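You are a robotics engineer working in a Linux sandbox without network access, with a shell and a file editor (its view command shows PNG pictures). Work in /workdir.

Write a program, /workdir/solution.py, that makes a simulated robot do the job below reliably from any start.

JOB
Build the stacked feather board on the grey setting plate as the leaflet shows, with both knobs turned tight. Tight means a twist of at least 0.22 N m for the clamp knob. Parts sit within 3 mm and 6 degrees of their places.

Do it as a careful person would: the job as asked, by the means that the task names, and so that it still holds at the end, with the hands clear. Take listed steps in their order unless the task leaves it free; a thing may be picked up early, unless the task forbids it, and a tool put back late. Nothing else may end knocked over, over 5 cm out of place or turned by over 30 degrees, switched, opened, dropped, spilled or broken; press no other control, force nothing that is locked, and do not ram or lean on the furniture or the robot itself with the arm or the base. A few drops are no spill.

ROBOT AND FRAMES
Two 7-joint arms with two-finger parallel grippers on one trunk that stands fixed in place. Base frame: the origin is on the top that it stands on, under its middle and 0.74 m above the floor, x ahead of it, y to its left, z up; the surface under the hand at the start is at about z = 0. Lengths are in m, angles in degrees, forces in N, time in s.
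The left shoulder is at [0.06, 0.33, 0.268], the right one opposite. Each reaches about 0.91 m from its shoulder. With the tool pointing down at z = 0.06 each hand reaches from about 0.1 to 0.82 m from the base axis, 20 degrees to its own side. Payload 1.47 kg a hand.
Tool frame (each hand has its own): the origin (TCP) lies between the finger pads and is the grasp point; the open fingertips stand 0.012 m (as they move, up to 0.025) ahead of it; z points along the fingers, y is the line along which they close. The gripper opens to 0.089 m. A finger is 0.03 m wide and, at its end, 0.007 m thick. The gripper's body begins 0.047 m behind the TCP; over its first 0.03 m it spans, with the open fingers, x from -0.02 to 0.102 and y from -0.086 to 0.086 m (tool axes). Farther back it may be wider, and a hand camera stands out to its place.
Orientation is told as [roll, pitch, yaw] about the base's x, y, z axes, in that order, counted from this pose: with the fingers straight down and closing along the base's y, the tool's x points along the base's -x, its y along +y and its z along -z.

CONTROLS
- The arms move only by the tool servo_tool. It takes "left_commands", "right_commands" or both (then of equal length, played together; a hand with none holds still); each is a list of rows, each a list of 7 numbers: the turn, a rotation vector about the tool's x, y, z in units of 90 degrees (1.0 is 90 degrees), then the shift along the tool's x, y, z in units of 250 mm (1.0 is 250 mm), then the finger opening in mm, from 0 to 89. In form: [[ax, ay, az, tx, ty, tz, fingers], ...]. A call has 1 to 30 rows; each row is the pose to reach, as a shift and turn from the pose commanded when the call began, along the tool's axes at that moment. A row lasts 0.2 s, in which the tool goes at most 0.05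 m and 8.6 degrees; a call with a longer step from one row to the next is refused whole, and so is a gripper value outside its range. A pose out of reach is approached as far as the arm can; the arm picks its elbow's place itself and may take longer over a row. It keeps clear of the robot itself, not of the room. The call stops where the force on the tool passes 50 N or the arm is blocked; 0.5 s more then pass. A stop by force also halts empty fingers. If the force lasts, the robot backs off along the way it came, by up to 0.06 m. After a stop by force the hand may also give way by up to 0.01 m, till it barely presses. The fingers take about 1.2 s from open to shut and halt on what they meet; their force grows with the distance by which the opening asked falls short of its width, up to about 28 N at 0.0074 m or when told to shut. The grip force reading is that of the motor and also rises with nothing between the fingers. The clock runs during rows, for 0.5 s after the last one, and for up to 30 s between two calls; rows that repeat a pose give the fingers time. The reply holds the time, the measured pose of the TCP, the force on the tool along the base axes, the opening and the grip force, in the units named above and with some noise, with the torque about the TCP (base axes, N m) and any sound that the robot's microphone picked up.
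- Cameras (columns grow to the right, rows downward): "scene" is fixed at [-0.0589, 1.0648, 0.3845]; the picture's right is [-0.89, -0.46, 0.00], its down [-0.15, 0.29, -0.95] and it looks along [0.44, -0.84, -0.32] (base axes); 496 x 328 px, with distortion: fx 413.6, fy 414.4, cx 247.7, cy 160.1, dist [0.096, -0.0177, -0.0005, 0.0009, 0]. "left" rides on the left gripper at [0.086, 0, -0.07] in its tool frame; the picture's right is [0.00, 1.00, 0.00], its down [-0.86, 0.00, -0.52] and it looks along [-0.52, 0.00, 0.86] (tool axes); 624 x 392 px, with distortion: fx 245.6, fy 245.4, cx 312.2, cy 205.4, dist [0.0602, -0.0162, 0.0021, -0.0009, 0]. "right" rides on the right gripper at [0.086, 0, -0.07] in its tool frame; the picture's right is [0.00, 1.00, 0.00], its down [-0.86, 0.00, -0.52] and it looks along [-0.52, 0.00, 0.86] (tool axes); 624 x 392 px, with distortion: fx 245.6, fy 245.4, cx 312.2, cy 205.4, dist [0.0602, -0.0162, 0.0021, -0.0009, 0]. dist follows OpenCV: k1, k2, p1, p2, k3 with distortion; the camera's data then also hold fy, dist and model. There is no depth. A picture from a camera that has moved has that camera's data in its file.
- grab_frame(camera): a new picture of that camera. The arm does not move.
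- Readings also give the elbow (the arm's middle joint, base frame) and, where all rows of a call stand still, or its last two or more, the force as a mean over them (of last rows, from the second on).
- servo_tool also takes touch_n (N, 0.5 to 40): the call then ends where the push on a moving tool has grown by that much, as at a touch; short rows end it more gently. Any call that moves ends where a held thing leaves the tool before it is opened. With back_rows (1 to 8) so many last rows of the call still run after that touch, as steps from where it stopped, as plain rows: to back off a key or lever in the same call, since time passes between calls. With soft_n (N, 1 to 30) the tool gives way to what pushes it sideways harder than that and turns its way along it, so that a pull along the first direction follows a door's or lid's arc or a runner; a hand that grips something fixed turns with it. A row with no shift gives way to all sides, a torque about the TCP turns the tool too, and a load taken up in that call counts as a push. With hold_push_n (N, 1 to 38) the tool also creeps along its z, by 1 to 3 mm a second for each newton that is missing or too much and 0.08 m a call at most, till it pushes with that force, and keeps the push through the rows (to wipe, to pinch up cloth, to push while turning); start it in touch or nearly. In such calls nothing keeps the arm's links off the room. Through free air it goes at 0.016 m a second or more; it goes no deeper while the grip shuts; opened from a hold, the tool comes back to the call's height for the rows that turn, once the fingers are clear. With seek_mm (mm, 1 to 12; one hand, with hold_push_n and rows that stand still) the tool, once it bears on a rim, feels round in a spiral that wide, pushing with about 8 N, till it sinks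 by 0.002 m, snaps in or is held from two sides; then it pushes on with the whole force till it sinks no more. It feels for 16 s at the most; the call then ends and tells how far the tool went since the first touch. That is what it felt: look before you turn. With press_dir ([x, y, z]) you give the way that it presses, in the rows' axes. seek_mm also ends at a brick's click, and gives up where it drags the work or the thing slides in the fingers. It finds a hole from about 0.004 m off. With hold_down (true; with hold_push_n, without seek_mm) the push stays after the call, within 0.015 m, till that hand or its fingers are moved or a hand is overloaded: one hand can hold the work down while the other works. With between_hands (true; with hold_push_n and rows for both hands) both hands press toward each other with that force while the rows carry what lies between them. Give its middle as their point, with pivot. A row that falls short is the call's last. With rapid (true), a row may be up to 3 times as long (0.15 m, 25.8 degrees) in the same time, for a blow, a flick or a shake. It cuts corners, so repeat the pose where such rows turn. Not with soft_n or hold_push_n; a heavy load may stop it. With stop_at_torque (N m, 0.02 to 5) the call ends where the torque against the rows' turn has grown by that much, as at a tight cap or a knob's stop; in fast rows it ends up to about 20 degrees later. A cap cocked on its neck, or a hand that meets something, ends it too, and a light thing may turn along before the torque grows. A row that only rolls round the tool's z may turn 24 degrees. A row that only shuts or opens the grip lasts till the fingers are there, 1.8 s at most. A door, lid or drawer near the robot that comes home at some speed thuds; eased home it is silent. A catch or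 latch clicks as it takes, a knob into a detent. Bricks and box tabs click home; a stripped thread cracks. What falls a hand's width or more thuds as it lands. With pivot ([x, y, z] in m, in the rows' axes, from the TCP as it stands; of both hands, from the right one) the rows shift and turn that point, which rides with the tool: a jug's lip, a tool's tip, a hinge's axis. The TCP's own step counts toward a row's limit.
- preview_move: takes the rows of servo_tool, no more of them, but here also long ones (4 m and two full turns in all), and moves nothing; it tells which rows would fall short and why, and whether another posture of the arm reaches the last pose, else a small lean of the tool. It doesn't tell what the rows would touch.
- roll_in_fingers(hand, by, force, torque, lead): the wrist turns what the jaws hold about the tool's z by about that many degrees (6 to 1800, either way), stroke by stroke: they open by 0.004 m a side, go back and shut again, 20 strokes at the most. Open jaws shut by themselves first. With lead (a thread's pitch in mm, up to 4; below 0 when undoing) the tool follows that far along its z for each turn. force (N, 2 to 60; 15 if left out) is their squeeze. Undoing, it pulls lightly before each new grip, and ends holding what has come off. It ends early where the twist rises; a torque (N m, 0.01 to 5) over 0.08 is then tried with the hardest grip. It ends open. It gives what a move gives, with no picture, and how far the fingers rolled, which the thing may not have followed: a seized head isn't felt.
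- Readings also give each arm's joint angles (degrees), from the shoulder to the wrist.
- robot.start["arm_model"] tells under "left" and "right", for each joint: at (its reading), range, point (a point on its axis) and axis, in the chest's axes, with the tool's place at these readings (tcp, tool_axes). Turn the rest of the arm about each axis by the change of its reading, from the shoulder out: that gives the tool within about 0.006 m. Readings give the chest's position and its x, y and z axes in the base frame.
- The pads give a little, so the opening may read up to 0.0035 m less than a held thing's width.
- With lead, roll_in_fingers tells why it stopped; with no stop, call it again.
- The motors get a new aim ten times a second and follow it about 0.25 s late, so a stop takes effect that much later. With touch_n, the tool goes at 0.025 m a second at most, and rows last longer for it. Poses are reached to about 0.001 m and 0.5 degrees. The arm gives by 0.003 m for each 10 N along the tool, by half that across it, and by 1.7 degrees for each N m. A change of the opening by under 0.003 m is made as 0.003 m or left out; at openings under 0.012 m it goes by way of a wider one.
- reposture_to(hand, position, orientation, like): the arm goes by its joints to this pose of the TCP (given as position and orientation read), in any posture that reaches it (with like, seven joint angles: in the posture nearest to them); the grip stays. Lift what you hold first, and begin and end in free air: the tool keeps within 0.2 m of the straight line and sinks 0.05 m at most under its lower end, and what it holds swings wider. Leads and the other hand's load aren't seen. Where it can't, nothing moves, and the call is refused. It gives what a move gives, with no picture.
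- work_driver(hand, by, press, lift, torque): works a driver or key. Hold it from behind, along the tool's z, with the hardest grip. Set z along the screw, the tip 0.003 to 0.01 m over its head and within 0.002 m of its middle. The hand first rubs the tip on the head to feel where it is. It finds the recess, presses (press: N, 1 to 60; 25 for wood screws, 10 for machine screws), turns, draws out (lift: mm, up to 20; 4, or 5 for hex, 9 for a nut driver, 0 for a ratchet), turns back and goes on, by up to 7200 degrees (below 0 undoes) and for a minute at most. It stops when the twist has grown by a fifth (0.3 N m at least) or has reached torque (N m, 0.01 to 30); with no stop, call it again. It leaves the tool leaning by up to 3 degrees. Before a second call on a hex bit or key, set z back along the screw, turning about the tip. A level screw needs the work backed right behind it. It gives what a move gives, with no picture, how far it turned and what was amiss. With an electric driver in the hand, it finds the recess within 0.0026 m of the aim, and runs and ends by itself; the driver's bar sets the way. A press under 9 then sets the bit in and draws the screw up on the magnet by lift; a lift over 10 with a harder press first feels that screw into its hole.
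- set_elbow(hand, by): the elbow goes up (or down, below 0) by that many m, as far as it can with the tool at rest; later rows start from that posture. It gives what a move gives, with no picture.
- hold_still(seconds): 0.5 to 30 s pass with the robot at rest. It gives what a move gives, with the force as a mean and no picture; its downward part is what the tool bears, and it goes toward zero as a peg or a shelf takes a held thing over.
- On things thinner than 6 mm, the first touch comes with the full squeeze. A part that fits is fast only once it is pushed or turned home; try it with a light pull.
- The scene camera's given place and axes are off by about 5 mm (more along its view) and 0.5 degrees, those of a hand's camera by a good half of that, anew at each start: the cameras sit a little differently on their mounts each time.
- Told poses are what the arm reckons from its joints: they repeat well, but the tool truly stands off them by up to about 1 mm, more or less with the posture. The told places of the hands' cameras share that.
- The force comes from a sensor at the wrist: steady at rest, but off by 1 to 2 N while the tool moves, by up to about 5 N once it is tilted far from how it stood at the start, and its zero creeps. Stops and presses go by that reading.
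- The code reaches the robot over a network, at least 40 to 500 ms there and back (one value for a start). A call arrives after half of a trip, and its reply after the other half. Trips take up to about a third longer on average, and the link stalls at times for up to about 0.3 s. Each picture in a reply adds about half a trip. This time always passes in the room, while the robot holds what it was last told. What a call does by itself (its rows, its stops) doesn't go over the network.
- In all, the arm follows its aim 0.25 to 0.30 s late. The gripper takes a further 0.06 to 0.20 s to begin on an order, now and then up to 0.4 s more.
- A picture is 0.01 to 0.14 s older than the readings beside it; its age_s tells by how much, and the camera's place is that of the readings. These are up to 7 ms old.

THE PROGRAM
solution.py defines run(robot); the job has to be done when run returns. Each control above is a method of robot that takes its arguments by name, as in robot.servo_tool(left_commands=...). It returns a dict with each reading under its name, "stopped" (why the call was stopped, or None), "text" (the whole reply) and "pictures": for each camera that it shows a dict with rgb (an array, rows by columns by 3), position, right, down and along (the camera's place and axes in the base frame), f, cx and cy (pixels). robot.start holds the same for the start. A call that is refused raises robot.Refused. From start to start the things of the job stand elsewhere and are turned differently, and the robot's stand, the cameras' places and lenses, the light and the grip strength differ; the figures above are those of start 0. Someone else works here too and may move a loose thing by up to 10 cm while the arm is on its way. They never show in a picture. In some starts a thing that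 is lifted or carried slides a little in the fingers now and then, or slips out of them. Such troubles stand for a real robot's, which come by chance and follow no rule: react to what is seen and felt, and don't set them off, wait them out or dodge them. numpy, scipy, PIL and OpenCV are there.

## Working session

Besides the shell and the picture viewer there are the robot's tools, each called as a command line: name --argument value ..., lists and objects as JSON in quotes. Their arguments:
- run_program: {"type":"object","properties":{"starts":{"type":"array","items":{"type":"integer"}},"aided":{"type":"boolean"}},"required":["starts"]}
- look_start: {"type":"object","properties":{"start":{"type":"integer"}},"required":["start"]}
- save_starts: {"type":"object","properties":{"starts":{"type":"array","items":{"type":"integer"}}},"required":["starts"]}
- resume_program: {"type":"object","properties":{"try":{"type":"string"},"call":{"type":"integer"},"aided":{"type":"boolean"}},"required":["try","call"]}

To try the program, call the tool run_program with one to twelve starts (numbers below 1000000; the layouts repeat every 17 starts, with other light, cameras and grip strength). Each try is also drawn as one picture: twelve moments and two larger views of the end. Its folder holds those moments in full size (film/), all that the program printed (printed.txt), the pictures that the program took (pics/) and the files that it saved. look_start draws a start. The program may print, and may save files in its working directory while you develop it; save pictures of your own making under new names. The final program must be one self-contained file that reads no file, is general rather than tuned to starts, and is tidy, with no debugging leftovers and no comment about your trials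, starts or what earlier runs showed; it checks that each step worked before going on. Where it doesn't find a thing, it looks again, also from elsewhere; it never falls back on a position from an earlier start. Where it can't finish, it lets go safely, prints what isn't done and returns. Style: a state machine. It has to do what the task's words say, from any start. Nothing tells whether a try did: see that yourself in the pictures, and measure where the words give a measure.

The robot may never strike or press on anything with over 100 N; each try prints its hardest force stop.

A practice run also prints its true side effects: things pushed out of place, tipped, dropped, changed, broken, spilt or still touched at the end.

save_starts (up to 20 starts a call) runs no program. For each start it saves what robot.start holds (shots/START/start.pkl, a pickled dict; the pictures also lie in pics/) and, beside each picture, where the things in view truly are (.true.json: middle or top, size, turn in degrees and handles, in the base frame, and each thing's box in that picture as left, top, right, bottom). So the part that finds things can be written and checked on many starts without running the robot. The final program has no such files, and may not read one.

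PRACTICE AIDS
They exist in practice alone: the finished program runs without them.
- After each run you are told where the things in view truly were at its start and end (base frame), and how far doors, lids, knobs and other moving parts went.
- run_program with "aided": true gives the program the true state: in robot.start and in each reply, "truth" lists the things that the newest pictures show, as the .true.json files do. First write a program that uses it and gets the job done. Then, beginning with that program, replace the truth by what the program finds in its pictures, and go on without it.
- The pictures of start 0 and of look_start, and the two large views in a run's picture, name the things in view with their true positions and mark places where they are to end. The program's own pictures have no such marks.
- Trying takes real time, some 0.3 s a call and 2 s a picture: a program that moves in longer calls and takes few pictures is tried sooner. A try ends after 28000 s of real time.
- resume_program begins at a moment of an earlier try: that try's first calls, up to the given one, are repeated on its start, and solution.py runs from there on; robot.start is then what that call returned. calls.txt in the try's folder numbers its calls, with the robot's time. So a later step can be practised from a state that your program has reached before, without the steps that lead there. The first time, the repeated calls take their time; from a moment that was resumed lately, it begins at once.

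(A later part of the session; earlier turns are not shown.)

View /workdir/v/a.png

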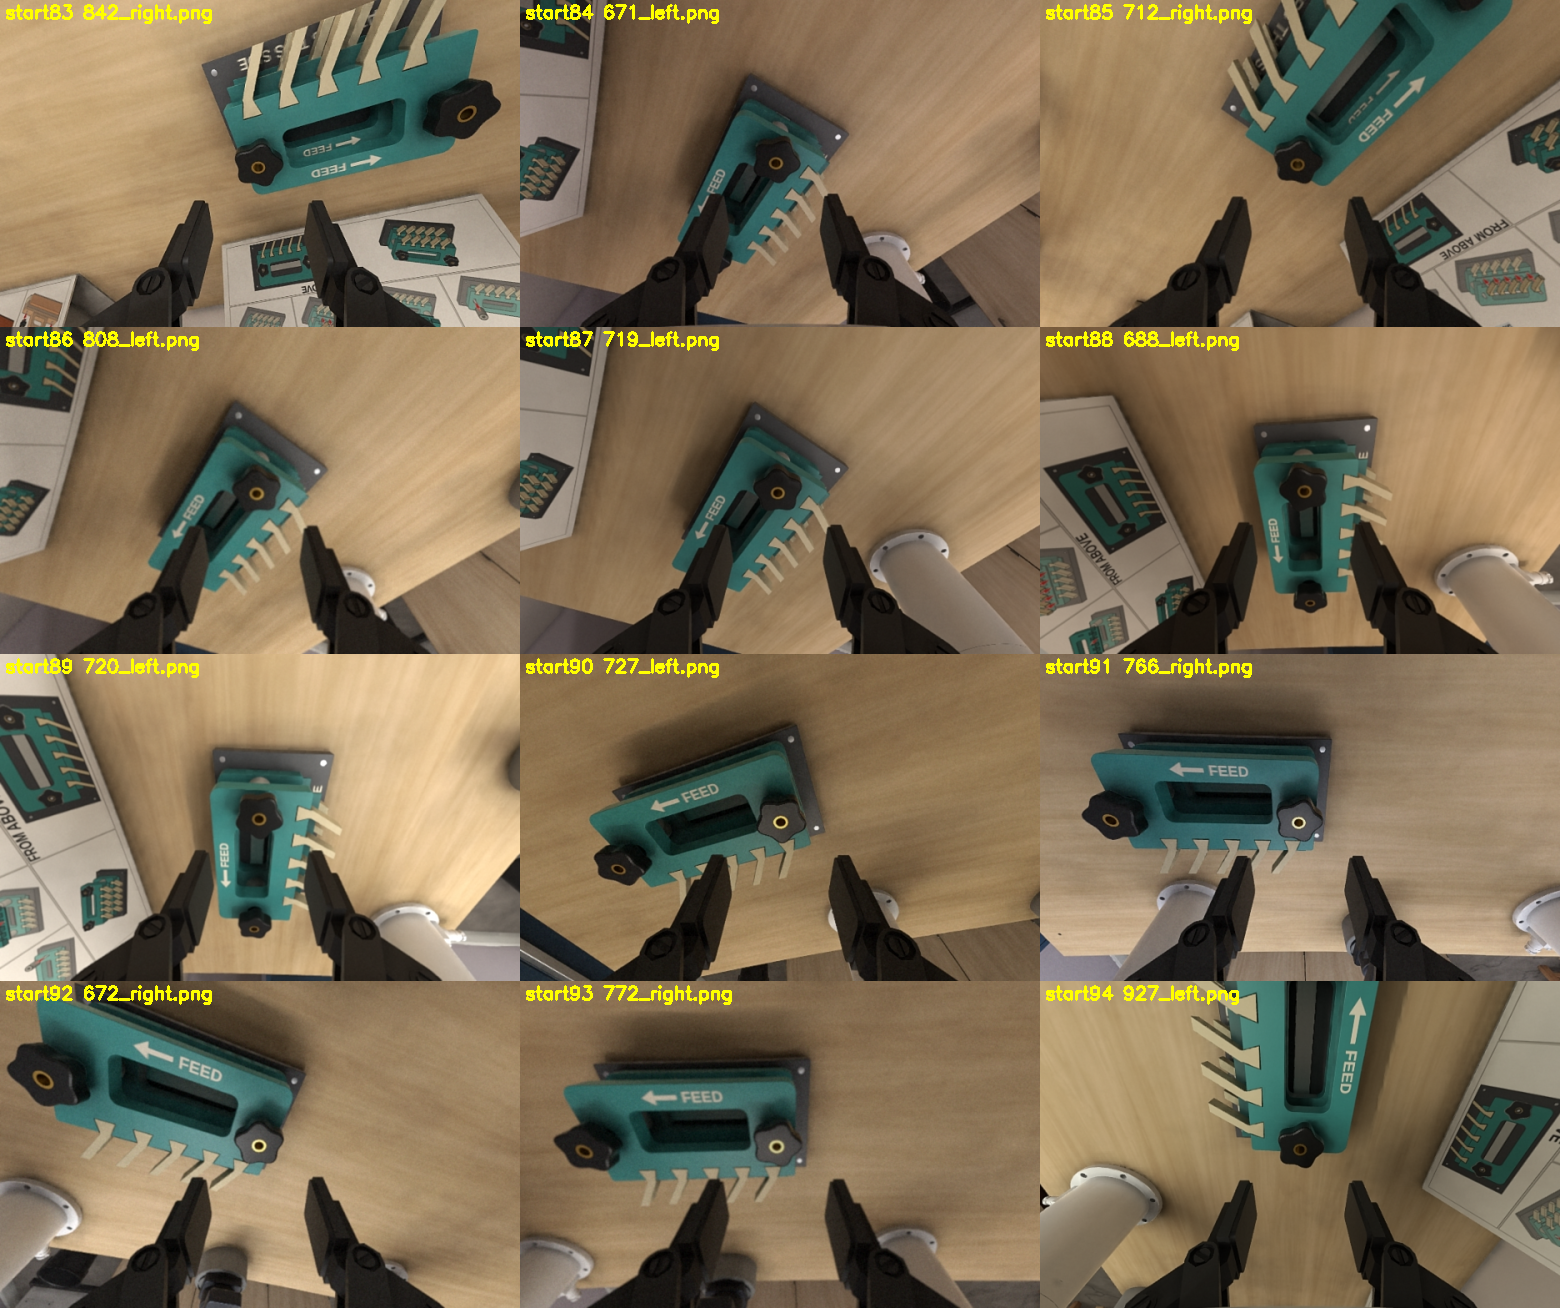

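```bash
cd /workdir && cp solution.py /tmp/solution_044.py && cp -r src /tmp/src_044 && sed -n 420,900p solution.py
```

```text
def plan_view(view, image, cells):
    """The image's values at a grid of places, and which of them are in sight."""
    pixels = view.project(cells).astype(np.float32)
    return cv2.remap(image.astype(np.float32), pixels[..., 0], pixels[..., 1], cv2.INTER_LINEAR), view.shows(pixels)


def grid(low, high, height, grain):
    xs, ys = (np.arange(a, b, grain) for a, b in zip(low, high))
    return np.stack(np.meshgrid(xs, ys, [height]), -1)[:, :, 0]


@functools.lru_cache(None)
def stencil(shape, yaw):
    """Weights that reward the part's colour on its top face and punish it just outside."""
    size = int(shape.radius / shape.grain) + 5
    face = np.zeros((2 * size + 1,) * 2, np.uint8)
    for k, outline in enumerate([shape.outline] + (shape.holes if shape is not PLATE else [])):
        corners = apply(flat(0, 0, 0, yaw), lift(outline, 0))[:, :2] / shape.grain + size
        cv2.fillPoly(face, [(corners * 16).round().astype(np.int32)], int(k == 0), shift=4)
    ring = cv2.dilate(face, np.ones((3, 3), np.uint8), iterations=3) - face
    return ((4 if shape is LEAFLET else 1) * face / face.sum() - ring / ring.sum()).astype(np.float32)


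def best_places(image, cells, shape, least):
    """Where the shape's stencil suits a plan view: pairs of pose and score, the best first."""
    best, best_yaw = np.zeros_like(image), np.zeros_like(image)
    for yaw in shape.yaws:
        score = cv2.filter2D(image, -1, stencil(shape, yaw), borderType=cv2.BORDER_CONSTANT)
        best_yaw[score > best] = yaw
        best = np.maximum(best, score)
    peaks = np.argwhere((best > least) & (best == ndimage.maximum_filter(best, int(shape.radius / shape.grain))))
    return [(flat(*cells[row, column, :2], 0, best_yaw[row, column]), best[row, column])
            for row, column in sorted(peaks, key=lambda cell: -best[tuple(cell)])[:20]]


def detect(view, shape, middle, span):
    """The upright parts of one shape on the table within `span` of `middle`: pairs of pose and match."""
    colour, least_score, least_match = LOOKS[shape]
    cells = grid(middle - span - shape.radius, middle + span + shape.radius, shape.height, shape.grain)
    image, visible = plan_view(view, colour(*np.moveaxis(view.tint, -1, 0)), cells)
    spread, found = (3, 3, 0, 0, 0, 5 if shape.period else 0), []
    for guess, _ in best_places(image * visible, cells, shape, least_score):
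        guesses = [guess] + [guess @ flat(0, y * MM, 0, 180) for y in (-6, 3) if shape is BODY]
        result = max((fit([(view, shape.edges)], T, spread) for T in guesses), key=lambda f: f.match)
        rival = fit([(view, KNOB_ON_ITS_HEAD)], result.pose, spread, (7, 5, 3, 2, 1.5)).match if shape is KNOB else 0
        if result.seen > 0.85 and result.match > max(least_match, rival) and all(
                apart(result.pose, T) > 0.6 * shape.radius for T, _ in found):
            found.append((result.pose, result.match))
    return found


# ------------------------------------------------------------------ finding parts that have fallen

def skin_of(prisms, step):
    """Even samples over upright prisms (outline, low, high in mm): rows of position and outward direction."""
    def within(outline, point):
        return cv2.pointPolygonTest(outline.astype(np.float32), point[:2], False) > 0

    rows = []
    for outline, low, high in prisms:
        cells = grid(outline.min(0) + step / 2, outline.max(0), 0, step).reshape(-1, 3)[:, :2]
        inside = [cell for cell in cells if within(outline, cell)]
        rows += [np.hstack([lift(inside, z), [outward] * len(inside)]) for z, outward in ((low, -UP), (high, UP))]
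        rows += [rim(outline, z, step) for z in np.arange(low + step / 2, high, step)]
    rows = np.vstack(rows)
    return rows[[not any(low < point[2] < high and within(outline, point) for outline, low, high in prisms)
                 for point in rows[:, :3] / MM + rows[:, 3:] / 2]]


SKINS = {
    BAR: skin_of([(BAR.outline, 0, 9)] + [(circle(4, x), 9, 89) for x in STUD_X], 4.5),
    BODY: skin_of([(oblong(190, 22, 0, 0, 37), 0, 19), (oblong(190, 33, 0, 0, -32.5), 0, 19)]
                  + [(oblong(43, 42, 0, x, 5), 0, 19) for x in (-73.5, 73.5)], 10),
    FEATHER: skin_of([(FEATHER.outline, 0, 16)], 2.67),
    SPACER: skin_of([(SPACER.outline, 0, 28)], 4),
    KNOB: skin_of([(KNOB.outline, 12, 25), (circle(10.5), 0, 12)], 4),
}
RESTS = {  # the directions of a part's own frame that can point down when it lies at rest, from upright to upside down
    BAR: [-UP, (0, 1, 0), (0, -1, 0)],
    BODY: [-UP, UP],
    FEATHER: [-UP, (0.87, -0.5, 0), (-0.95, 0.31, 0), (0, 1, 0), UP],
    SPACER: [-UP, UP, (1, 0, 0)],
    KNOB: [-UP, (0.68, 0.5, -0.53), (0.81, 0.59, 0), UP],
}


def colour_mask(view, shape):
    return cv2.GaussianBlur(LOOKS[shape][0](*np.moveaxis(view.tint, -1, 0)).astype(np.float32), (0, 0), 1.5)


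def colour_patches(views, shape, cells):
    """The places of a grid at which two views or more show a patch of the part's colour: pairs of vote and place."""
    values, visible = np.array([plan_view(view, colour_mask(view, shape), cells) for view in views]).swapaxes(0, 1)
    agreed = np.where(visible, values, 1).min(0) * (visible.sum(0) >= 2)
    votes = ndimage.gaussian_filter(agreed, 2) - ndimage.gaussian_filter(agreed, 10)
    peaks = (votes > 0.13) & (votes == ndimage.maximum_filter(votes, 15))
    return list(zip(votes[peaks], cells[peaks]))


def lying_pose(views, shape, spot):
    """The pose in which a part, on something as high as `spot` and near it, best explains the patches of its colour.

    The steep faces of a pale part seldom show that colour. Returns the pose, and its match less that around it."""
    skin, masks, random = SKINS[shape], [colour_mask(view, shape) for view in views], np.random.default_rng(0)
    middle, steep = skin[:, :3].mean(0), 1 if shape in (KNOB, BODY) else 0.1

    def weigh(places, turns):
        points, normals = (rows @ turns.swapaxes(1, 2) for rows in (skin[:, :3] - middle, skin[:, 3:]))
        places = places - UP * points[..., 2].min(1)[:, None]
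        points, up = points + places[:, None], np.interp(normals[..., 2], (0.5, 0.7), (steep, 1))
        score = full = 0
        for view, mask in zip(views, masks):
            colour, visible = plan_view(view, mask, points)
            rays = view.camera[:3, 3] - points
            area = visible * np.maximum((rays * normals).sum(-1) / norm(rays), 0)
            score = score + (area * (colour * (0.3 + 0.7 * up) - (1 - colour) * 0.8 * up)).sum(1)
            full = full + (area * up).sum(1)
        return score, score / np.maximum(full, 0.12 * len(skin)), places

    def climb(place, turn, rounds, tipping):
        for share in rounds:
            jitter = np.vstack([np.zeros(6), random.normal(size=(24, 6))]) * share
            places = np.abs(UP * (place + jitter[:, :3] * 0.008 * tipping)) + (1, 1, 0) * (
                place + jitter[:, :3] * 0.2 * shape.radius)
            turns = Rotation.from_rotvec(jitter[:, 3:] * (0.3 * tipping, 0.3 * tipping, 0.25)).as_matrix() @ turn
            scores = weigh(places, turns)[0]
            place, turn = places[scores.argmax()], turns[scores.argmax()]
        return scores.max(), place, turn

    def best(guesses, count):
        return sorted(guesses, key=lambda guess: -guess[0])[:count]

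    guesses = [climb(spot, flat(0, 0, 0, yaw)[:3, :3] @ swing(down, -UP)[:3, :3], (1, 1, 0.6), False)
               for down in RESTS[shape] for yaw in range(0, 360, 30)]
    guesses = best([climb(*guess[1:], np.geomspace(0.5, 0.08, 6), False) for guess in best(guesses, 16)], 5)
    tipped = best([climb(*guess[1:], np.geomspace(1, 0.1, 20), True) for guess in guesses], 1)[0]
    _, place, turn = tipped if tipped[0] > 1.12 * guesses[0][0] else guesses[0]
    if shape is SPACER:
        axis = turn[:, 2] * np.copysign(1, turn[2, 2])
        turn = (flat(0, 0, 0, np.degrees(np.arctan2(axis[1], axis[0])))
                @ pose(turn=(0, np.degrees(np.arccos(min(axis[2], 1))), 0)))[:3, :3]
    _, match, places = weigh(place[None], turn[None])
    T = pose(places[0], Rotation.from_matrix(turn).as_rotvec(degrees=True)) @ pose(-middle)
    solid = [apply(T, skin[:, :3])]
    around = np.concatenate([mask[view.covered(solid, 10) & ~view.covered(solid, 4) & ~view.hidden]
                             for view, mask in zip(views, masks)])
    return T, match[0] - around.sum() / (len(around) + 1)


# ------------------------------------------------------------------ keeping clear
# Things in the room are rounded boxes (see block); what moves is rows of balls: x, y, z, radius.

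class Solids:
    def __init__(self, boxes):
        frames = np.array([inv(T) for T, _, _ in boxes])
        self.turns, self.shifts = frames[:, :3, :3], frames[:, :3, 3:]
        self.halves = np.array([half for _, half, _ in boxes])[..., None]
        self.roundings = np.array([rounding for _, _, rounding in boxes])[:, None]

    def gaps(self, balls):
        outside = np.maximum(np.abs(self.turns @ balls[:, :3].T + self.shifts) - self.halves, 0)
        return (np.sqrt((outside ** 2).sum(1)) - self.roundings).min(0) - balls[:, 3]

    def gap(self, balls):
        return self.gaps(balls).min()

    def meet(self, start, rays, lengths):
        """Which rays meet a box before they end."""
        start, rays = self.turns @ start[:, None] + self.shifts, self.turns @ rays.T + 1e-12
        walls = [(side * (self.halves + self.roundings[..., None]) - start) / rays for side in (1, -1)]
        return (np.maximum(np.minimum(*walls).max(1), 0) < np.minimum(np.maximum(*walls).min(1), lengths)).any(0)


def carried(T, balls):
    return np.column_stack([apply(T, balls[:, :3]), balls[:, 3]])


@functools.lru_cache(None)
def hand_balls(opening):
    """The hand in the tool's frame at an opening in mm."""
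    half, tip = opening / 2, tip_reach(opening) / MM
    balls = [(0, 0, -140, 42), (94, 0, -86, 20), (72, 0, -98, 14), (50, 0, -108, 14), (-45, 0, -105, 20)]
    for side in (1, -1):
        balls += [(x, side * (half + 3.5), tip - z, 3.5) for x in (-11.5, -6, 0, 6, 11.5) for z in (3.5, 9)]
        balls += [(x, side * (half + 6.5), tip - z, 6.5) for x in (-8.5, 0, 8.5) for z in (18.5, 28, 38)]
        balls += [(0, side * (half + 18), tip - 52, 18), (0, side * (36 + half * 0.7), -52, 19),
                  (0, side * 24, -77, 32), (0, side * 22, -110, 38)]
    return np.array(balls) * MM


# ------------------------------------------------------------------ the arms

TRUNK = block(0, 0, 135, 0, 0, 270, 0, 38)


class Fault(Exception):
    """Something did not go as planned; the state machine decides what follows."""


class OutOfReach(Fault):
    """An arm cannot get where a plan wants it."""


class Chain:
    """An arm's kinematics."""

    MARGIN = np.array([10, 8, 10, 3, 10, 8, 7])

    def __init__(self, start, hand):
        model, chest = start["arm_model"][hand], np.array(start["chest position"])
        self.rest, self.limits = np.array(model["at"]), np.array(model["range"])
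        self.points = np.array(model["point"]) + chest
        self.axes = np.array(model["axis"]) / norm(model["axis"])[:, None]
        self.tool = pose(model["tcp"] + chest,
                         Rotation.from_matrix(np.transpose(model["tool_axes"])).as_rotvec(degrees=True))
        self.base, self.wrist_sense = self.points[0, :2], np.sign(self.axes[6] @ self.tool[:3, 2])

    def forward(self, joints):
        """The tool's frame, and a point on each joint's axis and its direction."""
        T, points, axes = np.eye(4), [], []
        for point, axis, angle in zip(self.points, self.axes, joints - self.rest):
            points.append(T[:3, :3] @ point + T[:3, 3])
            axes.append(T[:3, :3] @ axis)
            step = pose(turn=axis * angle)
            step[:3, 3] = point - step[:3, :3] @ point
            T = T @ step
        return T @ self.tool, np.array(points), np.array(axes)

    def follow(self, joints, goal, swing=None):
        """The nearest joint angles that reach the goal; swing tilts the elbow's axis by so many degrees."""
        for _ in range(30):
            T, points, axes = self.forward(joints)
            error = np.r_[goal[:3, 3] - T[:3, 3], 0.3 * np.radians(turn_of(goal @ inv(T)))]
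            slope = np.vstack([np.cross(axes, T[:3, 3] - points).T, 0.3 * axes.T])
            if swing is not None:
                error = np.r_[error, 0.2 * (np.sin(np.radians(swing)) - axes[3, 2])]
                slope = np.vstack([slope, 0.2 * np.cross(axes, axes[3])[:, 2] * (np.arange(7) < 3)])
            if norm(error) < 3e-4:
                return joints
            step = np.degrees(slope.T @ np.linalg.solve(slope @ slope.T + 2e-4 * np.eye(len(error)), error))
            joints = joints + step * min(1, 20 / np.abs(step).max())
        return None

    def posture(self, goal, swing):
        """Joint angles for the goal with the elbow up, or None."""
        wrist = apply(goal, (0, 0, -0.2))[:2] - self.base
        far = norm(wrist)
        if not 0.13 < far < 0.73:
            return None
        joints = np.array([np.degrees(np.arctan2(wrist[1], wrist[0])) * self.axes[0, 2],
                           130 * (far - 0.35), 0, 205 - 190 * far, 0, 45, 0])
        T, _, axes = self.forward(joints)
        joints[6] = np.degrees(np.arctan2(np.cross(T[:3, 0], goal[:3, 0]) @ axes[6], T[:3, 0] @ goal[:3, 0]))
        joints = self.follow(joints, goal, swing)
        if joints is not None:
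            joints[::2] = wrap(joints[::2])
        return joints if self.allows(joints) else None

    def allows(self, joints):
        return joints is not None and np.all((joints > self.limits[:, 0] + self.MARGIN)
                                             & (joints < self.limits[:, 1] - self.MARGIN))

    def balls(self, joints):
        """The tool's frame, and the links from the shoulder to the wrist as balls."""
        T, points, axes = self.forward(joints)
        forearm = axes[4] * (axes[4] @ (points[4] - points[3]))
        middles = [*np.linspace(points[1], points[2], 5), points[3],
                   *np.linspace(points[4] - forearm, points[4], 5), apply(T, (0, 0, -0.21))]
        return T, np.column_stack([middles, [0.07] * 6 + [0.055] * 6])

    def column(self, margin=0):
        """The arm's foot, with its flange."""
        x, y = self.base / MM
        return [block(x, y, 135, 0, 0, 270, 0, 52 + margin), block(x, y, 4, 0, 0, 0, 0, 30)] + [
            block(x, y, 4, 110, 44, 0, yaw, 5) for yaw in (0, 45, 90, 135)]


class Arm:
    """One arm: its latest readings, the pose it was told to take, and its ways of moving."""

    def __init__(self, robot, hand):
        self.robot, self.hand = robot, hand
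        self.chain = Chain(robot.start, hand)
        self.read(robot.start)
        self.aim, self.opening = self.pose, 89.0
        self.told_mount = inv(self.pose) @ camera_frame(robot.start["pictures"][hand])
        self.mount = self.told_mount.copy()

    def read(self, reply):
        def value(name):
            return np.array(reply[f"{self.hand}_{name}"], float)

        turn = Rotation.from_euler("xyz", value("orientation"), degrees=True).as_rotvec(degrees=True)
        self.pose = pose(value("position"), turn) @ DOWN
        self.joints, self.gap, self.moment = value("joint angles"), value("opening") / MM, value("moment")
        self.force = value("mean force" if f"{self.hand}_mean force" in reply else "ft_force")
        self.stopped, self.text = reply["stopped"], reply.get("text", "")

    def view_of(self, picture):
        tool = camera_frame(picture) @ inv(self.told_mount)
        tool[:3, 3] = self.pose[:3, 3]
        return View(picture, tool, self.mount, self.gap)

    def look(self):
        return self.view_of(self.robot.grab_frame(camera=self.hand)["pictures"][self.hand])

    def rows(self, poses):
        steps = [inv(self.aim) @ T for T in poses]
        return {self.hand + "_commands": [np.r_[turn_of(step) / 90, step[:3, 3] / 0.25, self.opening].tolist()
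                                          for step in steps]}

    def servo(self, poses, **options):
        self.read(self.robot.servo_tool(**self.rows(poses), **options))
        off = inv(poses[-1]) @ self.pose
        short = "out of reach" in self.text and (norm(off[:3, 3]) > 0.003 or norm(turn_of(off)) > 3)
        self.aim = self.pose if self.stopped or short or "hold_push_n" in options else poses[-1]
        if short and not self.stopped:
            raise OutOfReach(f"the {self.hand} hand fell short")

    def line(self, goal, step):
        change = inv(self.aim) @ goal
        shift, turn = change[:3, 3], turn_of(change)
        count = int(np.ceil(max(norm(shift) / step, norm(turn) / 7, 1)))
        return [self.aim @ pose(shift * k / count, turn * k / count) for k in range(1, count + 1)]

    def glide(self, goal, step=0.02):
        """Goes straight to the goal through free air."""
        poses = self.line(goal, step)
        for first in range(0, len(poses), 30):
            self.servo(poses[first:first + 30])
            if self.stopped:
                raise Fault(f"the {self.hand} hand was stopped ({self.stopped})")

    def rise(self, height):
        """Goes straight up; where the arm cannot, it steps toward the middle of its reach and goes on."""
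        for _ in range(8):
            with contextlib.suppress(OutOfReach):
                return self.glide(raised(self.aim, max(height - self.aim[2, 3], 0)))
            out = self.aim[:2, 3] - self.chain.base
            self.glide(flat(*out / norm(out) * np.copysign(0.008, 0.4 - norm(out))) @ self.aim)
        raise OutOfReach(f"the {self.hand} hand cannot get up")

    def feel(self, goal, force, step=0.004):
        """Goes straight toward the goal till it meets something; says whether it did."""
        way = [self.aim] + self.line(goal, 0.0002)
        self.servo(self.line(goal, max(step, norm(goal[:3, 3] - self.aim[:3, 3]) / 29)), touch_n=force)
        if self.stopped and "row's line" in self.stopped:
            self.aim = min(way, key=lambda T: norm(T[:3, 3] - self.pose[:3, 3]))
        return bool(self.stopped)

    def miss(self, goal, point):
        """How far a point of the tool's frame lies from where the goal would have it."""
        return apply(self.pose, point) - apply(goal, point)

    def settle(self, goal, point, tolerance):
        """Comes down to the goal from a little above, again and again, till the point is where it should be.

        Says whether the tool met something."""
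        for attempt in range(8):
            aim = goal if attempt == 0 else pose(-0.5 * self.miss(goal, point)) @ self.aim
            self.servo([raised(aim, height * MM) for height in (5, 5, 3.3, 1.6, 0)], touch_n=6)
            if self.stopped or norm(self.miss(goal, point)[:2]) < tolerance:
                break
        return bool(self.stopped)

    def twist(self, axis, angle, step, lead, **options):
        """Turns clockwise about an upright axis, sinking by `lead` for each turn."""
        self.servo([flat(*axis, -lead * a / 360, -a) @ flat(*-axis) @ self.aim
                    for a in np.linspace(0, angle, int(np.ceil(angle / step)) + 1)[1:]], **options)

    def roll(self, angle):
        """Rolls the empty hand about its own axis."""
        self.servo([self.aim @ pose(turn=(0, 0, a)) for a in np.linspace(0, angle, int(abs(angle) / 20) + 2)[1:]])

    def can_glide(self, goal):
        return "fall short" not in self.robot.preview_move(**self.rows(self.line(goal, 0.03)))["text"]

    def can_reach(self, goal):
        return "no clear posture" not in self.robot.preview_move(**self.rows([goal]))["text"]

    def set_fingers(self, opening):
        self.opening = float(opening)
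        self.servo([self.aim] * 2)

    def reposture(self, joints, goal):
        angles = Rotation.from_matrix((goal @ DOWN)[:3, :3]).as_euler("xyz", degrees=True)
        self.read(self.robot.reposture_to(hand=self.hand, position=goal[:3, 3].tolist(),
                                          orientation=angles.tolist(), like=joints.tolist()))
        self.aim = self.pose if self.stopped else goal
        if self.stopped:
            raise Fault(f"the {self.hand} arm was stopped ({self.stopped})")


# ------------------------------------------------------------------ the bench

class Part:
    def __init__(self, shape, T, fallen=False):
        self.shape, self.pose, self.fallen = shape, T, fallen

    @property
    def middle(self):
        return apply(self.pose, SKINS[self.shape][:, :3].mean(0))

    @property
    def floor(self):
        return apply(self.pose, SKINS[self.shape][:, :3])[:, 2].min()

    def boxes(self):
        return [(self.pose @ T, half, rounding) for T, half, rounding in self.shape.bulk]


def corners_of(box):
    T, half, rounding = box
    return apply(T, np.array(list(itertools.product((-1, 1), repeat=3))) * (half + rounding))


def ahead_of(view):
    """The middle of the patch of table that a view shows best."""
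    camera = view.camera
    return camera[:2, 3] + 0.8 * camera[2, 3] * camera[:2, 2]


def best_of(finds, least):
    """Of pairs of pose and match, the pose that matches best, or None where none matches well enough."""
    return max([(None, least), *finds], key=lambda find: find[1])[0]


def plate_edges(view, T):
    """The plate's edges that stand out from this side: its far rim, the groove and the screws at its corners."""
    outer = rim(PLATE.outline, 18, 3)
    return np.vstack([outer[~facing(view, T, outer)], rim(PLATE.holes[0], 18, 3, True),
                      *[rim(screw, 18.7, 1.2, True) for screw in PLATE.holes[1:]]])


def calibrate(views, plate):
    """A camera's place on its hand and the plate's pose, from views of the plate all round."""
    def unknowns(x):
        return (views[0].mount @ pose(x[:3] * [3, 3, 5] * MM, x[3:6] * 0.4),
                plate @ flat(x[6] * 4 * MM, x[7] * 4 * MM, 0, x[8]))

    def place(x):
        mount, T = unknowns(x)
        return [inv(view.tool @ mount) @ T for view in views]

    x, _, match = align([(view, plate_edges(view, plate)) for view in views], place, 9, (12, 8, 5, 3, 2, 1.5), True)
    return *unknowns(x), match


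class Bench:
    """What is known of the bench: bare table, things to keep clear of, and the loose parts."""

    def __init__(self, views, plate, feet):
        self.plate, self.feet = Part(PLATE, plate), feet
        self.cells = grid((0, -0.9), (0.85, 1.1), 0, LEAFLET.grain)
        seen, wood, paper = np.zeros((3, *self.cells.shape[:2]), np.float32)
        for view in views:
            near = norm(self.cells - view.camera[:3, 3]) < 0.6
            for total, colour in ((wood, WOOD), (paper, PAPER)):
                value, visible = plan_view(view, colour(*np.moveaxis(view.tint, -1, 0)), self.cells)
                total += value * (visible & near)
            seen += visible & near
        patches = ndimage.label(ndimage.binary_opening(wood > 0.7, iterations=2))[0]
        self.bare = np.isin(patches, np.flatnonzero(np.bincount(patches.ravel()) > 1500)) & (patches > 0)
        self.fixtures, self.loose, self.built = self.plate.boxes(), [], []
        self.hints = []  # where to look for missing parts: pairs of shape and place, the next one last
        self.add_wall_and_leaflets(paper > 0.5)
        self.gather(views, (BAR, BODY))
        self.add_foreign_things((seen > 0) & (wood < 0.7), paper > 0.5)
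        self.gather(views, (FEATHER, SPACER, KNOB))
        for part in self.loose:
            self.bare |= norm(self.cells[..., :2] - part.middle[:2]) < part.shape.radius + 0.015

    def add_wall_and_leaflets(self, paper):
        rear = self.cells[0, self.bare.sum(0) > 8, 0].max()
        self.fixtures.append(block(rear / MM + 500, 0, 0, 1000, 4000, 2000))
        for T, _ in best_places((~self.bare * (0.95 + 0.05 * paper)).astype(np.float32), self.cells, LEAFLET, 3):
            if (self.plate.pose[0, 3] + 0.1 < T[0, 3] < rear - 0.1
                    and paper[norm(self.cells - apply(T, (0, 0.05, 0))) < 0.15].mean() > 0.1):
                self.fixtures += Part(LEAFLET, T).boxes()

    def add_foreign_things(self, covered, paper):
```

```bash
cd /workdir && sed -n 900,1330p solution.py
```

```text
    def add_foreign_things(self, covered, paper):
        """Whatever else covers a long patch of the table is taken for a tall thing of another job."""
        covered[covered] = [cell[0] > 0.14 and self.on_table(cell) for cell in self.cells[covered]]
        known = Solids(self.fixtures + [box for part in self.loose for box in part.boxes()])
        covered[covered] = known.gaps(np.column_stack([self.cells[covered], np.zeros(covered.sum())])) > 0.025
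        blobs, count = ndimage.label(ndimage.binary_opening(covered, iterations=2))
        for label in range(1, count + 1):
            places = self.cells[blobs == label][:, :2] / MM
            if np.ptp(places, axis=0).max() > 90:
                height = 270 if paper[blobs == label].mean() > 0.3 else 130
                self.fixtures += [block(*(band.min(0) + band.max(0)) / 2, 0, *np.ptp(band, axis=0), 2 * height, 0, 8)
                                  for band in np.array_split(places, 3)]

    def outline(self):
        return cv2.convexHull(self.cells[self.bare][:, :2].astype(np.float32))

    def on_table(self, place):
        return cv2.pointPolygonTest(self.outline, place[:2].tolist(), True) > 0.013

    def is_open(self, T, room=0.008):
        """Whether a loose part could lie here: on the table, and not within something else."""
        return self.on_table(T[:, 3]) and Solids(self.fixtures).gap(np.array([[*T[:2, 3], 0.01, 0]])) > room

    def has_room(self, part):
        """Whether a part could be where it seems to be, without its middle being inside something else."""
        return self.on_table(part.middle) and Solids(self.fixtures).gap(np.array([[*part.middle, 0]])) > 0

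    def lacks(self, shape):
        return sum(part.shape is shape for part in self.loose + self.built) < NEEDED[shape]

    def lose(self, part, place):
        """Forgets where a part is, and notes where to look for it."""
        for parts in (self.loose, self.built):
            parts[:] = [other for other in parts if other is not part]
        self.hints = [(shape, spot) for shape, spot in self.hints
                      if shape is not part.shape or norm(spot - place) > 0.02] + [(part.shape, place)]

    def patches(self):
        """The middles of the patches that make up the bare table, the nearest to the plate last."""
        places = self.cells[self.bare][:, :2]
        squares = places // 0.25 @ (1, 4)
        middles = [places[squares == square].mean(0) for square in set(squares) if (squares == square).sum() > 200]
        return sorted(middles, key=lambda middle: -norm(middle - self.plate.pose[:2, 3]))

    def gather(self, views, shapes):
        """Takes, for each shape, the finds that the views agree on most."""
        for shape in shapes:
            finds = [pair for view in views for pair in detect(view, shape, ahead_of(view), 0.3)
                     if self.is_open(pair[0])]
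            for _ in range(NEEDED[shape]):
                if finds:
                    best = max(finds, key=lambda pair: pair[1] + sum(
                        match for T, match in finds if apart(T, pair[0]) < 0.008
                        and abs(wrap(yaw_of(T) - yaw_of(pair[0]), shape.period or 1)) < 10))[0]
                    self.loose.append(Part(shape, best))
                    finds = [pair for pair in finds if apart(pair[0], best) > shape.radius * 0.8]

    def boxes(self, but=None):
        return self.fixtures + [box for part in self.loose + self.built if part is not but for box in part.boxes()]

    def masked(self, view, part):
        """The view less what is hidden by things that stand as high as the part's top, or higher."""
        level = part.pose[2, 3] + part.shape.height - 0.002
        others = [corners_of(box) for other in {part, *self.loose, *self.built} for box in other.boxes()
                  if other is not part or box[2] > 0 and part.shape is BAR]
        return view.without(view.covered([corners for corners in others if corners[:, 2].max() > level], 1))

    def refit(self, view, part, spread, reaches=(5, 3, 2, 1.5)):
        """Fits a part where it is thought to be; a body on the studs may have been pushed along its slots."""
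        built = part in self.built
        sightings = [(self.masked(view, part), KNOB_RING if built and part.shape is KNOB else part.shape.edges)]
        fits = [fit(sightings, part.pose, spread, reaches)]
        if built and part.shape is BODY and fits[0].match < 0.65:
            middle = raised(self.plate.pose @ GROOVE, part.pose[2, 3] - GROOVE[2, 3])
            fits += [fit(sightings, middle @ flat(0, y * MM, 0, yaw), spread, reaches)
                     for y in (-4.5, -1.5, 1.5, 4.5) for yaw in (-2, 0, 2)]
        return max(fits, key=lambda result: result.match)

    def refit_plate(self, view):
        """Fits the plate, which shows how far the tool stands off its told pose; that is seldom far."""
        T = self.plate.pose
        fits = [fit([(self.masked(view, self.plate), plate_edges(view, T))], T, (1.2, 1.2, 1.2, 0, 0, 0.3),
                    (reach, 3, 2, 1.5), broad=True) for reach in (5, 3)]
        return max(fits, key=lambda result: result.match - 0.1 * norm(result.pose[:3, 3] - T[:3, 3]) / MM)

    def free_spots(self, part):
        """Places on the bare table with room around them for the part, the nearest to the plate first."""
        room = ndimage.distance_transform_edt(self.bare) * LEAFLET.grain
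        spots = self.cells[::4, ::4][room[::4, ::4] > min(part.shape.radius, 0.05)]
        gaps = Solids(self.boxes(part)).gaps(np.column_stack([spots, np.zeros(len(spots))]))
        spots = spots[(gaps > min(part.shape.radius, 0.05) + 0.015) & (spots[:, 0] > 0.25)]
        return spots[np.argsort(norm(spots - self.plate.pose[:3, 3]) + 0.3 * norm(spots - part.pose[:3, 3]))]

    def update(self, view, middle, span=0.13):
        """Brings the loose parts near `middle` up to date; returns those that the view shows."""
        shown = []
        for part in [part for part in self.loose if norm(part.pose[:2, 3] - middle) < span and not part.fallen]:
            result = self.refit(view, part, (3, 3, 0, 0, 0, 4 if part.shape.period else 0), reaches=(7, 5, 3, 2, 1.5))
            if result.seen > 0.5 and result.match > LOOKS[part.shape][2] - 0.08:
                part.pose = result.pose
                shown.append(part)
            elif result.seen > 0.85 and result.match < 0.45 and apart(view.camera, part.pose) < view.camera[2, 3]:
                self.lose(part, part.pose[:2, 3])
        fallen = [part for part in self.loose if part.fallen]
        for shape in NEEDED:
            if sum(part.shape is shape for part in shown + self.built) < NEEDED[shape]:
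                for T, _ in detect(view, shape, middle, span):
                    if self.is_open(T) and all(apart(T, part.pose) > 0.012 for part in shown + fallen):
                        self.loose = [part for part in self.loose if part in shown or part.shape is not shape
                                      or apart(T, part.pose) > shape.radius]
                        shown.append(Part(shape, T))
                        self.loose.append(shown[-1])
        return shown

    def unexplained(self, view, shape):
        """The view less the known things that could be taken for a part of this shape."""
        alike = {shape, *{KNOB: [PLATE], BAR: [SPACER]}.get(shape, [])}
        pixels = view.showing(Solids(self.fixtures[1:] + self.feet)) & (shape not in (FEATHER, BODY))
        for part in sorted([self.plate] + self.loose + self.built, key=lambda part: part.pose[2, 3]):
            if part.shape in alike or part.shape is BODY:
                pixels[view.covered(map(corners_of, part.boxes()), 3 * (part.shape in alike))] = part.shape in alike
        return view.without(pixels)

    def find_fallen(self, views, shape, middle, span, seat, likely=()):
        """How a missing part may lie near `middle`, on the table, the board or the seat: pairs of pose and match.

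        `likely` are places where it is looked for in any case."""
        views = [self.unexplained(view, shape) for view in views]
        patches = [(1, spot) for spot in likely if views]
        bodies = [part.pose[2, 3] + BODY.height for part in self.built if part.shape is BODY]
        for level in {0, PLATE.height, seat[2, 3], *bodies} if len(views) > 1 and self.lacks(shape) else ():
            for vote, cell in colour_patches(views, shape, grid(middle - span, middle + span,
                                                                level + 0.7 * shape.height, 2.5 * shape.grain)):
                if apart(pose(cell), self.plate.pose) < 0.14 if level else self.is_open(pose(cell), -0.005):
                    patches.append((vote, (*cell[:2], level)))
        finds = [lying_pose(views, shape, np.array(spot)) for _, spot in sorted(patches)[:-6:-1]]
        return [(T, match) for T, match in finds if self.has_room(Part(shape, T))]


# ------------------------------------------------------------------ ways to hold the parts

HOVER = 0.17


class Hold:
    """The fingertips at x, y, z (mm) of a part, the tool leaning about the line along which they close.

    z is the height of the tips' lower corners; `by_corner` puts these over x, y, not the tips' middles.
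    `frame` is the tool's pose on the part, `landing` its pose over the place where the part is put down.
    In a hold that is not `exact` the part may turn as the jaws shut, and prove narrower than `width`."""

    def __init__(self, x, y, z, yaw, width, lean, cost=0.0, by_corner=False, spare=16):
        tip = flat(x * MM, y * MM, z * MM, yaw) @ DOWN @ pose(turn=(0, lean, 0))
        corner = tip[:3, 0] * -0.015 * np.sign(lean)
        self.frame = pose(-corner * (by_corner, by_corner, 1)) @ tip @ pose((0, 0, -tip_reach(width)))
        self.width, self.opening, self.cost = width, width + spare, cost + abs(lean) / 10
        self.landing, self.exact = self.frame, True

    def turned(self, yaw):
        """The same hold from another side of a part that looks alike from there."""
        hold = copy.copy(self)
        hold.frame = flat(0, 0, 0, yaw) @ self.frame
        return hold

    def clears(self, boxes):
        """Whether the open fingers come down past the part's own bulk."""
        return all(Solids(boxes).gap(carried(raised(self.frame, height), hand_balls(self.opening))) > 0.003
                   for height in (0, 0.006, 0.012))


def knob_holds(leans):
    """Each jaw lies on one lobe, which puts the knob's axis midway between them."""
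    return [Hold(0, 0, 9, yaw, 41, lean) for yaw in range(0, 360, 36) for lean in leans]


def rail_holds(xs, leans):
    return [Hold(x, y, 5.5, yaw, width, lean, cost + abs(x) / 20) for y, width, cost in ((-32.5, 33, 0), (37, 22, 0.3))
            for yaw in (0, 180) for x in xs for lean in leans]


def feather_holds(leans):
    """By the tail, by the head, from end to end, and aslant over the tail, which swings into line as the jaws shut."""
    return [hold for turn, lean in itertools.product((0, 180), leans) for hold in (
        Hold(-12.25, -23.2, 2.5, 60 + turn, 7.8, lean), Hold(0, 12.4, 2.5, 75 + turn, 15.7, lean, 1, by_corner=True),
        Hold(-7, -12.1, 2.5, 150 + turn, 58.5, lean, 3, by_corner=abs(lean) > 20, spare=10),
        *[Hold(-13.3, -25, 2.5, 60 + turn + skew, 7.8, lean, 5, spare=34) for skew in (35, -35)])
        if hold.clears(FEATHER.bulk)]


LEANS = (0, 15, -15, 28, -28, 40, -40, 50, -50)
FITTING_HOLDS = {  # holds in which a part can be fitted
    BAR: [Hold(-25, 0, 4, 0, 19, 0), Hold(25, 0, 4, 180, 19, 0)],
    BODY: rail_holds((0, -15, 15), (0,)),
    FEATHER: [Hold(-12.25, -23.2, 2, 240, 7.8, 0), Hold(-13.25, -24.9, 2, 240, 7.8, -12, 2)],
    SPACER: [Hold(0, 0, 10, yaw, 28, 0) for yaw in range(0, 360, 30)],
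    KNOB: knob_holds((0,)),
}
SHIFTING_HOLDS = {  # holds in which a part can be put elsewhere on the table
    BAR: [Hold(side * 25, 0, 2, 90 + side * 90, 19, lean) for side in (1, -1) for lean in (0, 12)] + [
        Hold(x, 0, 60, yaw, 8, lean, 4) for x in STUD_X for yaw in (90, 270) for lean in LEANS[:7]],
    BODY: rail_holds((0, -25, 25), LEANS[:5]),
    FEATHER: feather_holds(LEANS),
    SPACER: [Hold(0, 0, 6, yaw, 28, lean) for yaw in range(0, 360, 30) for lean in LEANS],
    KNOB: knob_holds(LEANS),
}


# Where a fallen part can be gripped: a point (mm) and a direction in its own frame, its width there, how steep
# that direction may lie, and through how many degrees the part may be left to topple when it is put down.
Grip = collections.namedtuple("Grip", "point across width slope topple", defaults=(0.45, 0))
GRIPS = {
    BAR: [Grip((0, 0, 4.5), UP, 9), Grip((0, 0, 4.5), (0, 1, 0), 19),
          *[Grip((x, 0, 36), (1, 0, 0), 8) for x in STUD_X]],
    BODY: [Grip((0, 37, 9.5), (0, 1, 0), 22), Grip((0, -32.5, 9.5), (0, 1, 0), 33)],
    FEATHER: [Grip((0, 6, 8), UP, 16, topple=67), Grip((-13, -24.5, 8), UP, 16, topple=67),
              Grip((-12.25, -23.2, 8), (0.866, -0.5, 0), 7.8), Grip((-7, -12.1, 8), (0.5, 0.866, 0), 58.5, 0.1)],
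    SPACER: [Grip((0, 0, 14), UP, 28), Grip((-9, 0, 14), UP, 28),
             *[Grip((0, 0, 14), flat(0, 0, 0, yaw)[:3, 0], 28, 0.14) for yaw in range(0, 180, 15)]],
    KNOB: [Grip(apply(flat(0, 0, 0, yaw), (6.8, 0, 18)), flat(0, 0, 0, yaw)[:3, 1], 41, 0.3)
           for yaw in range(0, 360, 72)],
}
# How the fingers take a grip: their depth below it, offset along it and spare opening (mm), and the cost of that.
BITES = ((12, 0, 16, 0), (2, 0, 10, 8), (2, 9, 10, 10), (2, -9, 10, 10))
MOST_TILT = 52


def upright(shape, T):
    return (abs(T[2, 2]) if shape is SPACER else T[2, 2]) > 0.99


def fallen_holds(part):
    """For each rest into which one swing of the hand brings a fallen part: its pose there, and the holds.

    The hand swings about the line along which the jaws close, so that neither finger gets under the part."""
    skin, holds = SKINS[part.shape][:, :3], []
    floor = part.floor / MM
    sides = range(0, 360, KNOB.period) if part.shape is KNOB and part.pose[2, 2] < -0.95 else [0]
    for grip, turn, lean, (depth, aside, spare, cost) in itertools.product(
            GRIPS[part.shape], (90, -90), (*LEANS, 58), BITES):
        (x, y, z), axis = apply(part.pose, np.array(grip.point) * MM) / MM, part.pose[:3, :3] @ grip.across
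        if abs(axis[2]) < grip.slope:
            tips, yaw = max(floor + 2, z - depth), np.degrees(np.arctan2(axis[1], axis[0])) + turn
            hold = Hold(x - aside * axis[1], y + aside * axis[0], tips, yaw, grip.width, lean, cost,
                        by_corner=z - tips < 10, spare=spare)
            if hold.clears(part.boxes()):
                hold.frame = inv(part.pose) @ hold.frame
                holds.append((grip, hold))
    for rest in RESTS[part.shape]:
        lying, fitting = swing(rest, -UP), []
        lying[2, 3] = -apply(lying, skin)[:, 2].min()
        for grip, hold in holds:
            tool, hold = lying @ hold.frame, copy.copy(hold)
            back = turn_of(swing(tool[:3, 2], -UP))
            short = max(0, norm(back) - MOST_TILT)
            if short <= grip.topple and abs(tool[2, 1]) < 0.45:
                released = pose(turn=back * short / (short + MOST_TILT)) @ lying
                released = raised(released, -apply(released, skin)[:, 2].min())
                balls = carried(released @ hold.frame, hand_balls(hold.width))
                fall = max(0, (1.25 * balls[:, 3] - balls[:, 2]).max())
                hold.landing = raised(released, fall) @ hold.frame
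                hold.cost += (tilt_of(hold.landing) + 2 * short) / 10 + fall / 0.005 + abs(tool[2, 1]) * 10
                fitting += [hold.turned(side) for side in sides]
        if fitting:
            yield lying, fitting


def pinches(part, lying):
    """Holds near the top of a part, across whatever the jaws meet there, to put it down as it now lies."""
    skin, holds = SKINS[part.shape], []
    points, normals = apply(part.pose, skin[:, :3]) / MM, skin[:, 3:] @ part.pose[:3, :3].T
    for depth, yaw, aside in itertools.product((5, 9, 13), range(0, 360, 15), (0, 9, -9)):
        z = max(points[:, 2].max() - depth, part.floor / MM + 2)
        above = points[:, 2] > z
        axes = flat(*points[above].mean(0), yaw) @ flat(aside, 0)
        along, across, _ = apply(inv(axes), points).T
        met = above & (np.abs(along) < 15)
        ends = np.array([across[met].min(initial=99), across[met].max(initial=-99)])
        if 5 < ends[1] - ends[0] < 64:
            square = min((side * normals[met & (np.abs(across - end) < 1.5)] @ axes[:3, 1]).max()
                         for side, end in zip((-1, 1), ends))
            cost = np.ptp(ends) / 8 + (13 - depth) / 2 + abs(aside) / 3 + 20 * (1 - square)
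            for lean in LEANS[:7]:
                hold = Hold(*apply(axes, (0, ends.mean(), 0))[:2], z, yaw, round(np.ptp(ends)), lean, cost, True, 12)
                hold.frame, hold.exact = inv(part.pose) @ hold.frame, False
                hold.landing = lying @ hold.frame
                holds.append(hold)
    return holds


def load_balls(shape, in_hand):
    """A held part as balls in the tool's frame."""
    corners = np.array(list(itertools.product((-1, 0, 1), (-1, 1), (-1, 1))))
    return np.vstack([np.column_stack([apply(in_hand @ T, corners * half), np.full(len(corners), rounding + 0.008)])
                      for T, half, rounding in shape.bulk])


# ------------------------------------------------------------------ planning moves

# A way down to a goal: the pose and joint angles above it, the least gap on the way, and whether
# the arm has to fold up, swing its elbow or turn its wrist so far that it may fall short.
Reach = collections.namedtuple("Reach", "goal hover joints gap strained")


class Planner:
    """Finds postures and routes for one arm among given boxes."""

    def __init__(self, chain, boxes):
        self.chain, self.room, self.room_and_foot = chain, Solids(boxes), Solids(boxes + chain.column(22))

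    def hand_gap(self, T, balls):
        balls = carried(T, balls)
        above_table = (balls[:, 2] - balls[:, 3])[balls[:, 3] > 0.01].min()
        return min(self.room_and_foot.gap(balls), above_table)

    def links_clear(self, joints):
        return self.chain.allows(joints) and self.room.gap(self.chain.balls(joints)[1]) > 0.005

    def stance(self, goal, above=()):
        """Joint angles at the last of the poses `above`, from which the tool can go through them to the goal.

        Also tells whether that strains the arm."""
        for swing in (0, 15, -15, 30, -30, 45, -45):
            joints = low = self.chain.posture(goal, swing)
            for T in above:
                joints = self.chain.follow(joints, T) if self.links_clear(joints) else None
            if self.links_clear(joints):
                return joints, low[3] > 175 or abs(swing) > 15 or abs(joints[2]) > 60 or abs(joints[4]) > 80
        return None, True

    def reach(self, goal, opening, least=0.003):
        """A straight way down to the goal with the fingers at this opening, or None."""
        height = max(HOVER - goal[2, 3], 0.06)
        gap = min(self.hand_gap(raised(goal, share * height), hand_balls(opening))
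                  for share in (0, 0.05, 0.1, 0.2, 0.35, 0.5, 0.75, 1))
        above = [raised(goal, share * height) for share in (0.25, 0.5, 0.75, 1)]
        joints, strained = self.stance(goal, above) if gap > least else (None, True)
        return None if joints is None else Reach(goal, above[-1], joints, gap, strained)

    def route(self, start, end, balls, detours):
        """The joint angles to stop at on a clear way from start to end with at least so many detours, or None."""
        def drawn_in(joints):
            T = self.chain.forward(joints)[0]
            out = T[:2, 3] - self.chain.base
            bearing = np.clip(np.arctan2(out[1], out[0]), -1.1, 1.1)
            place = self.chain.base + 0.34 * np.array([np.cos(bearing), np.sin(bearing)])
            return self.chain.follow(joints, flat(*place, 0.27, yaw_of(T @ DOWN)) @ DOWN, 0)

        def gap(joints):
            T, links = self.chain.balls(joints)
            return min(self.hand_gap(T, balls), self.room.gap(links))

        least = min(0.02, gap(start), gap(end)) - 0.004
        for via in ([], [(start + end) / 2], [start], [end], [start, end]):
            stops = [start, *map(drawn_in, via), end]
            if len(via) >= detours and all(map(self.chain.allows, stops[1:-1])) and all(
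                    gap(joints) > least for a, b in zip(stops, stops[1:]) for joints in np.linspace(a, b, 20)):
                return [stop for a, b in zip(stops, stops[1:])
                        for stop in np.linspace(a, b, 2 + int(abs(a[0] - b[0]) / 75))[1:]]
        return None


# ------------------------------------------------------------------ the job

Step = collections.namedtuple("Step", "shape tier x")
STEPS = [Step(BAR, 0, 0),
         Step(BODY, 0, 0), *[Step(FEATHER, 0, x) for x in POCKET_X], *[Step(SPACER, 0, x) for x in STUD_X],
         Step(BODY, 1, 0), *[Step(FEATHER, 1, x) for x in POCKET_X], *[Step(KNOB, 1, x) for x in STUD_X]]
TIER_Z, BAR_PLAY = (9 * MM, 56 * MM), 0.6 * MM
STROKE, PITCH, TIGHT = 216, 1.25 * MM, 0.34  # a knob's turn per grip (degrees), its thread, its final twist (N m)
MOST_FAULTS, MOST_CHOICES, MOST_TOLL = 50, 200, 3.3

# How a part goes in: the heights over its seat (m) at which it enters and at which it is let go, the
# push (N) that tells of a miss, and the offsets (mm) at which it is tried.
Fitting = collections.namedtuple("Fitting", "mouth let_go force offsets")
FITTINGS = {
    BAR: Fitting(0.009, 0.0065, 2, [(0, y) for y in (0, 0, 0.5, -0.5, 1, -1)]),
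    BODY: Fitting(None, 0.0005, 6, [(x, 0) for x in (0, 0.9, -0.9, 1.8, -1.8)]),
    FEATHER: Fitting(0.016, 0.0005, 2.5, [(0, 0), (0, 0), (0.7, 0), (-0.7, 0), (0, 0.7), (0, -0.7)]),
    SPACER: Fitting(None, 0.0005, 6, [(0, 0)] * 3),
    KNOB: Fitting(None, 0.014, 6, [(0, 0), (1, 0), (-1, 0), (0, 1), (0, -1)]),
}

# Which arm takes which part in which hold, and where to; step is None when it is only put elsewhere.
Plan = collections.namedtuple("Plan", "arm part hold pick place target step")


class Job:
    """The state machine. Each state is a method that returns the next one; a Fault leads to `recover`."""

    def __init__(self, robot):
        self.robot = robot
        self.arms = [Arm(robot, "left"), Arm(robot, "right")]
        self.crew, self.parked = [], set()  # the arms that work at the plate, and those that are out of the way
        self.views, self.plate, self.bench = [], None, None
        self.placed, self.slack = {}, set()  # the part of each step that is built in, and the knobs not yet tight
        self.handy = set()  # loose parts that can stay where they are till their turn
        self.plan, self.attempt = None, 0
        self.in_hand = self.seen_seat = None  # the held part's pose in the tool's frame, and its seat as last seen
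        self.sightings, self.sighted = [], None  # where missing parts seemed to lie, and the one to examine
        self.setbacks, self.tries, self.faults = [], collections.Counter(), 0

    def run(self, state):
        while state:
            try:
                state = state()
            except (Fault, self.robot.Refused) as fault:
                print(f"{state.__name__}: {fault}")
                self.faults += 1
                if self.plan:
                    self.blame(fault)
                state = self.recover if self.bench and self.faults < MOST_FAULTS else self.give_up

    def blame(self, fault):
        """Notes the poses of the tool that had a part in a fault, so that later plans shun them."""
        arm, _, _, pick, place = self.plan[:5]
        if not isinstance(fault, OutOfReach):
            self.setbacks.append((arm, pick.goal, 1))
        elif self.in_hand is None:
            self.setbacks.append((arm, pick.goal, 3))
        else:
            self.setbacks += [(arm, pick.goal, 1.5), (arm, place.goal, 1.5)]

    # ---- where things belong

    @property
    def steps_left(self):
        return [step for step in STEPS if step not in self.placed or step in self.slack]

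    @property
    def step(self):
```

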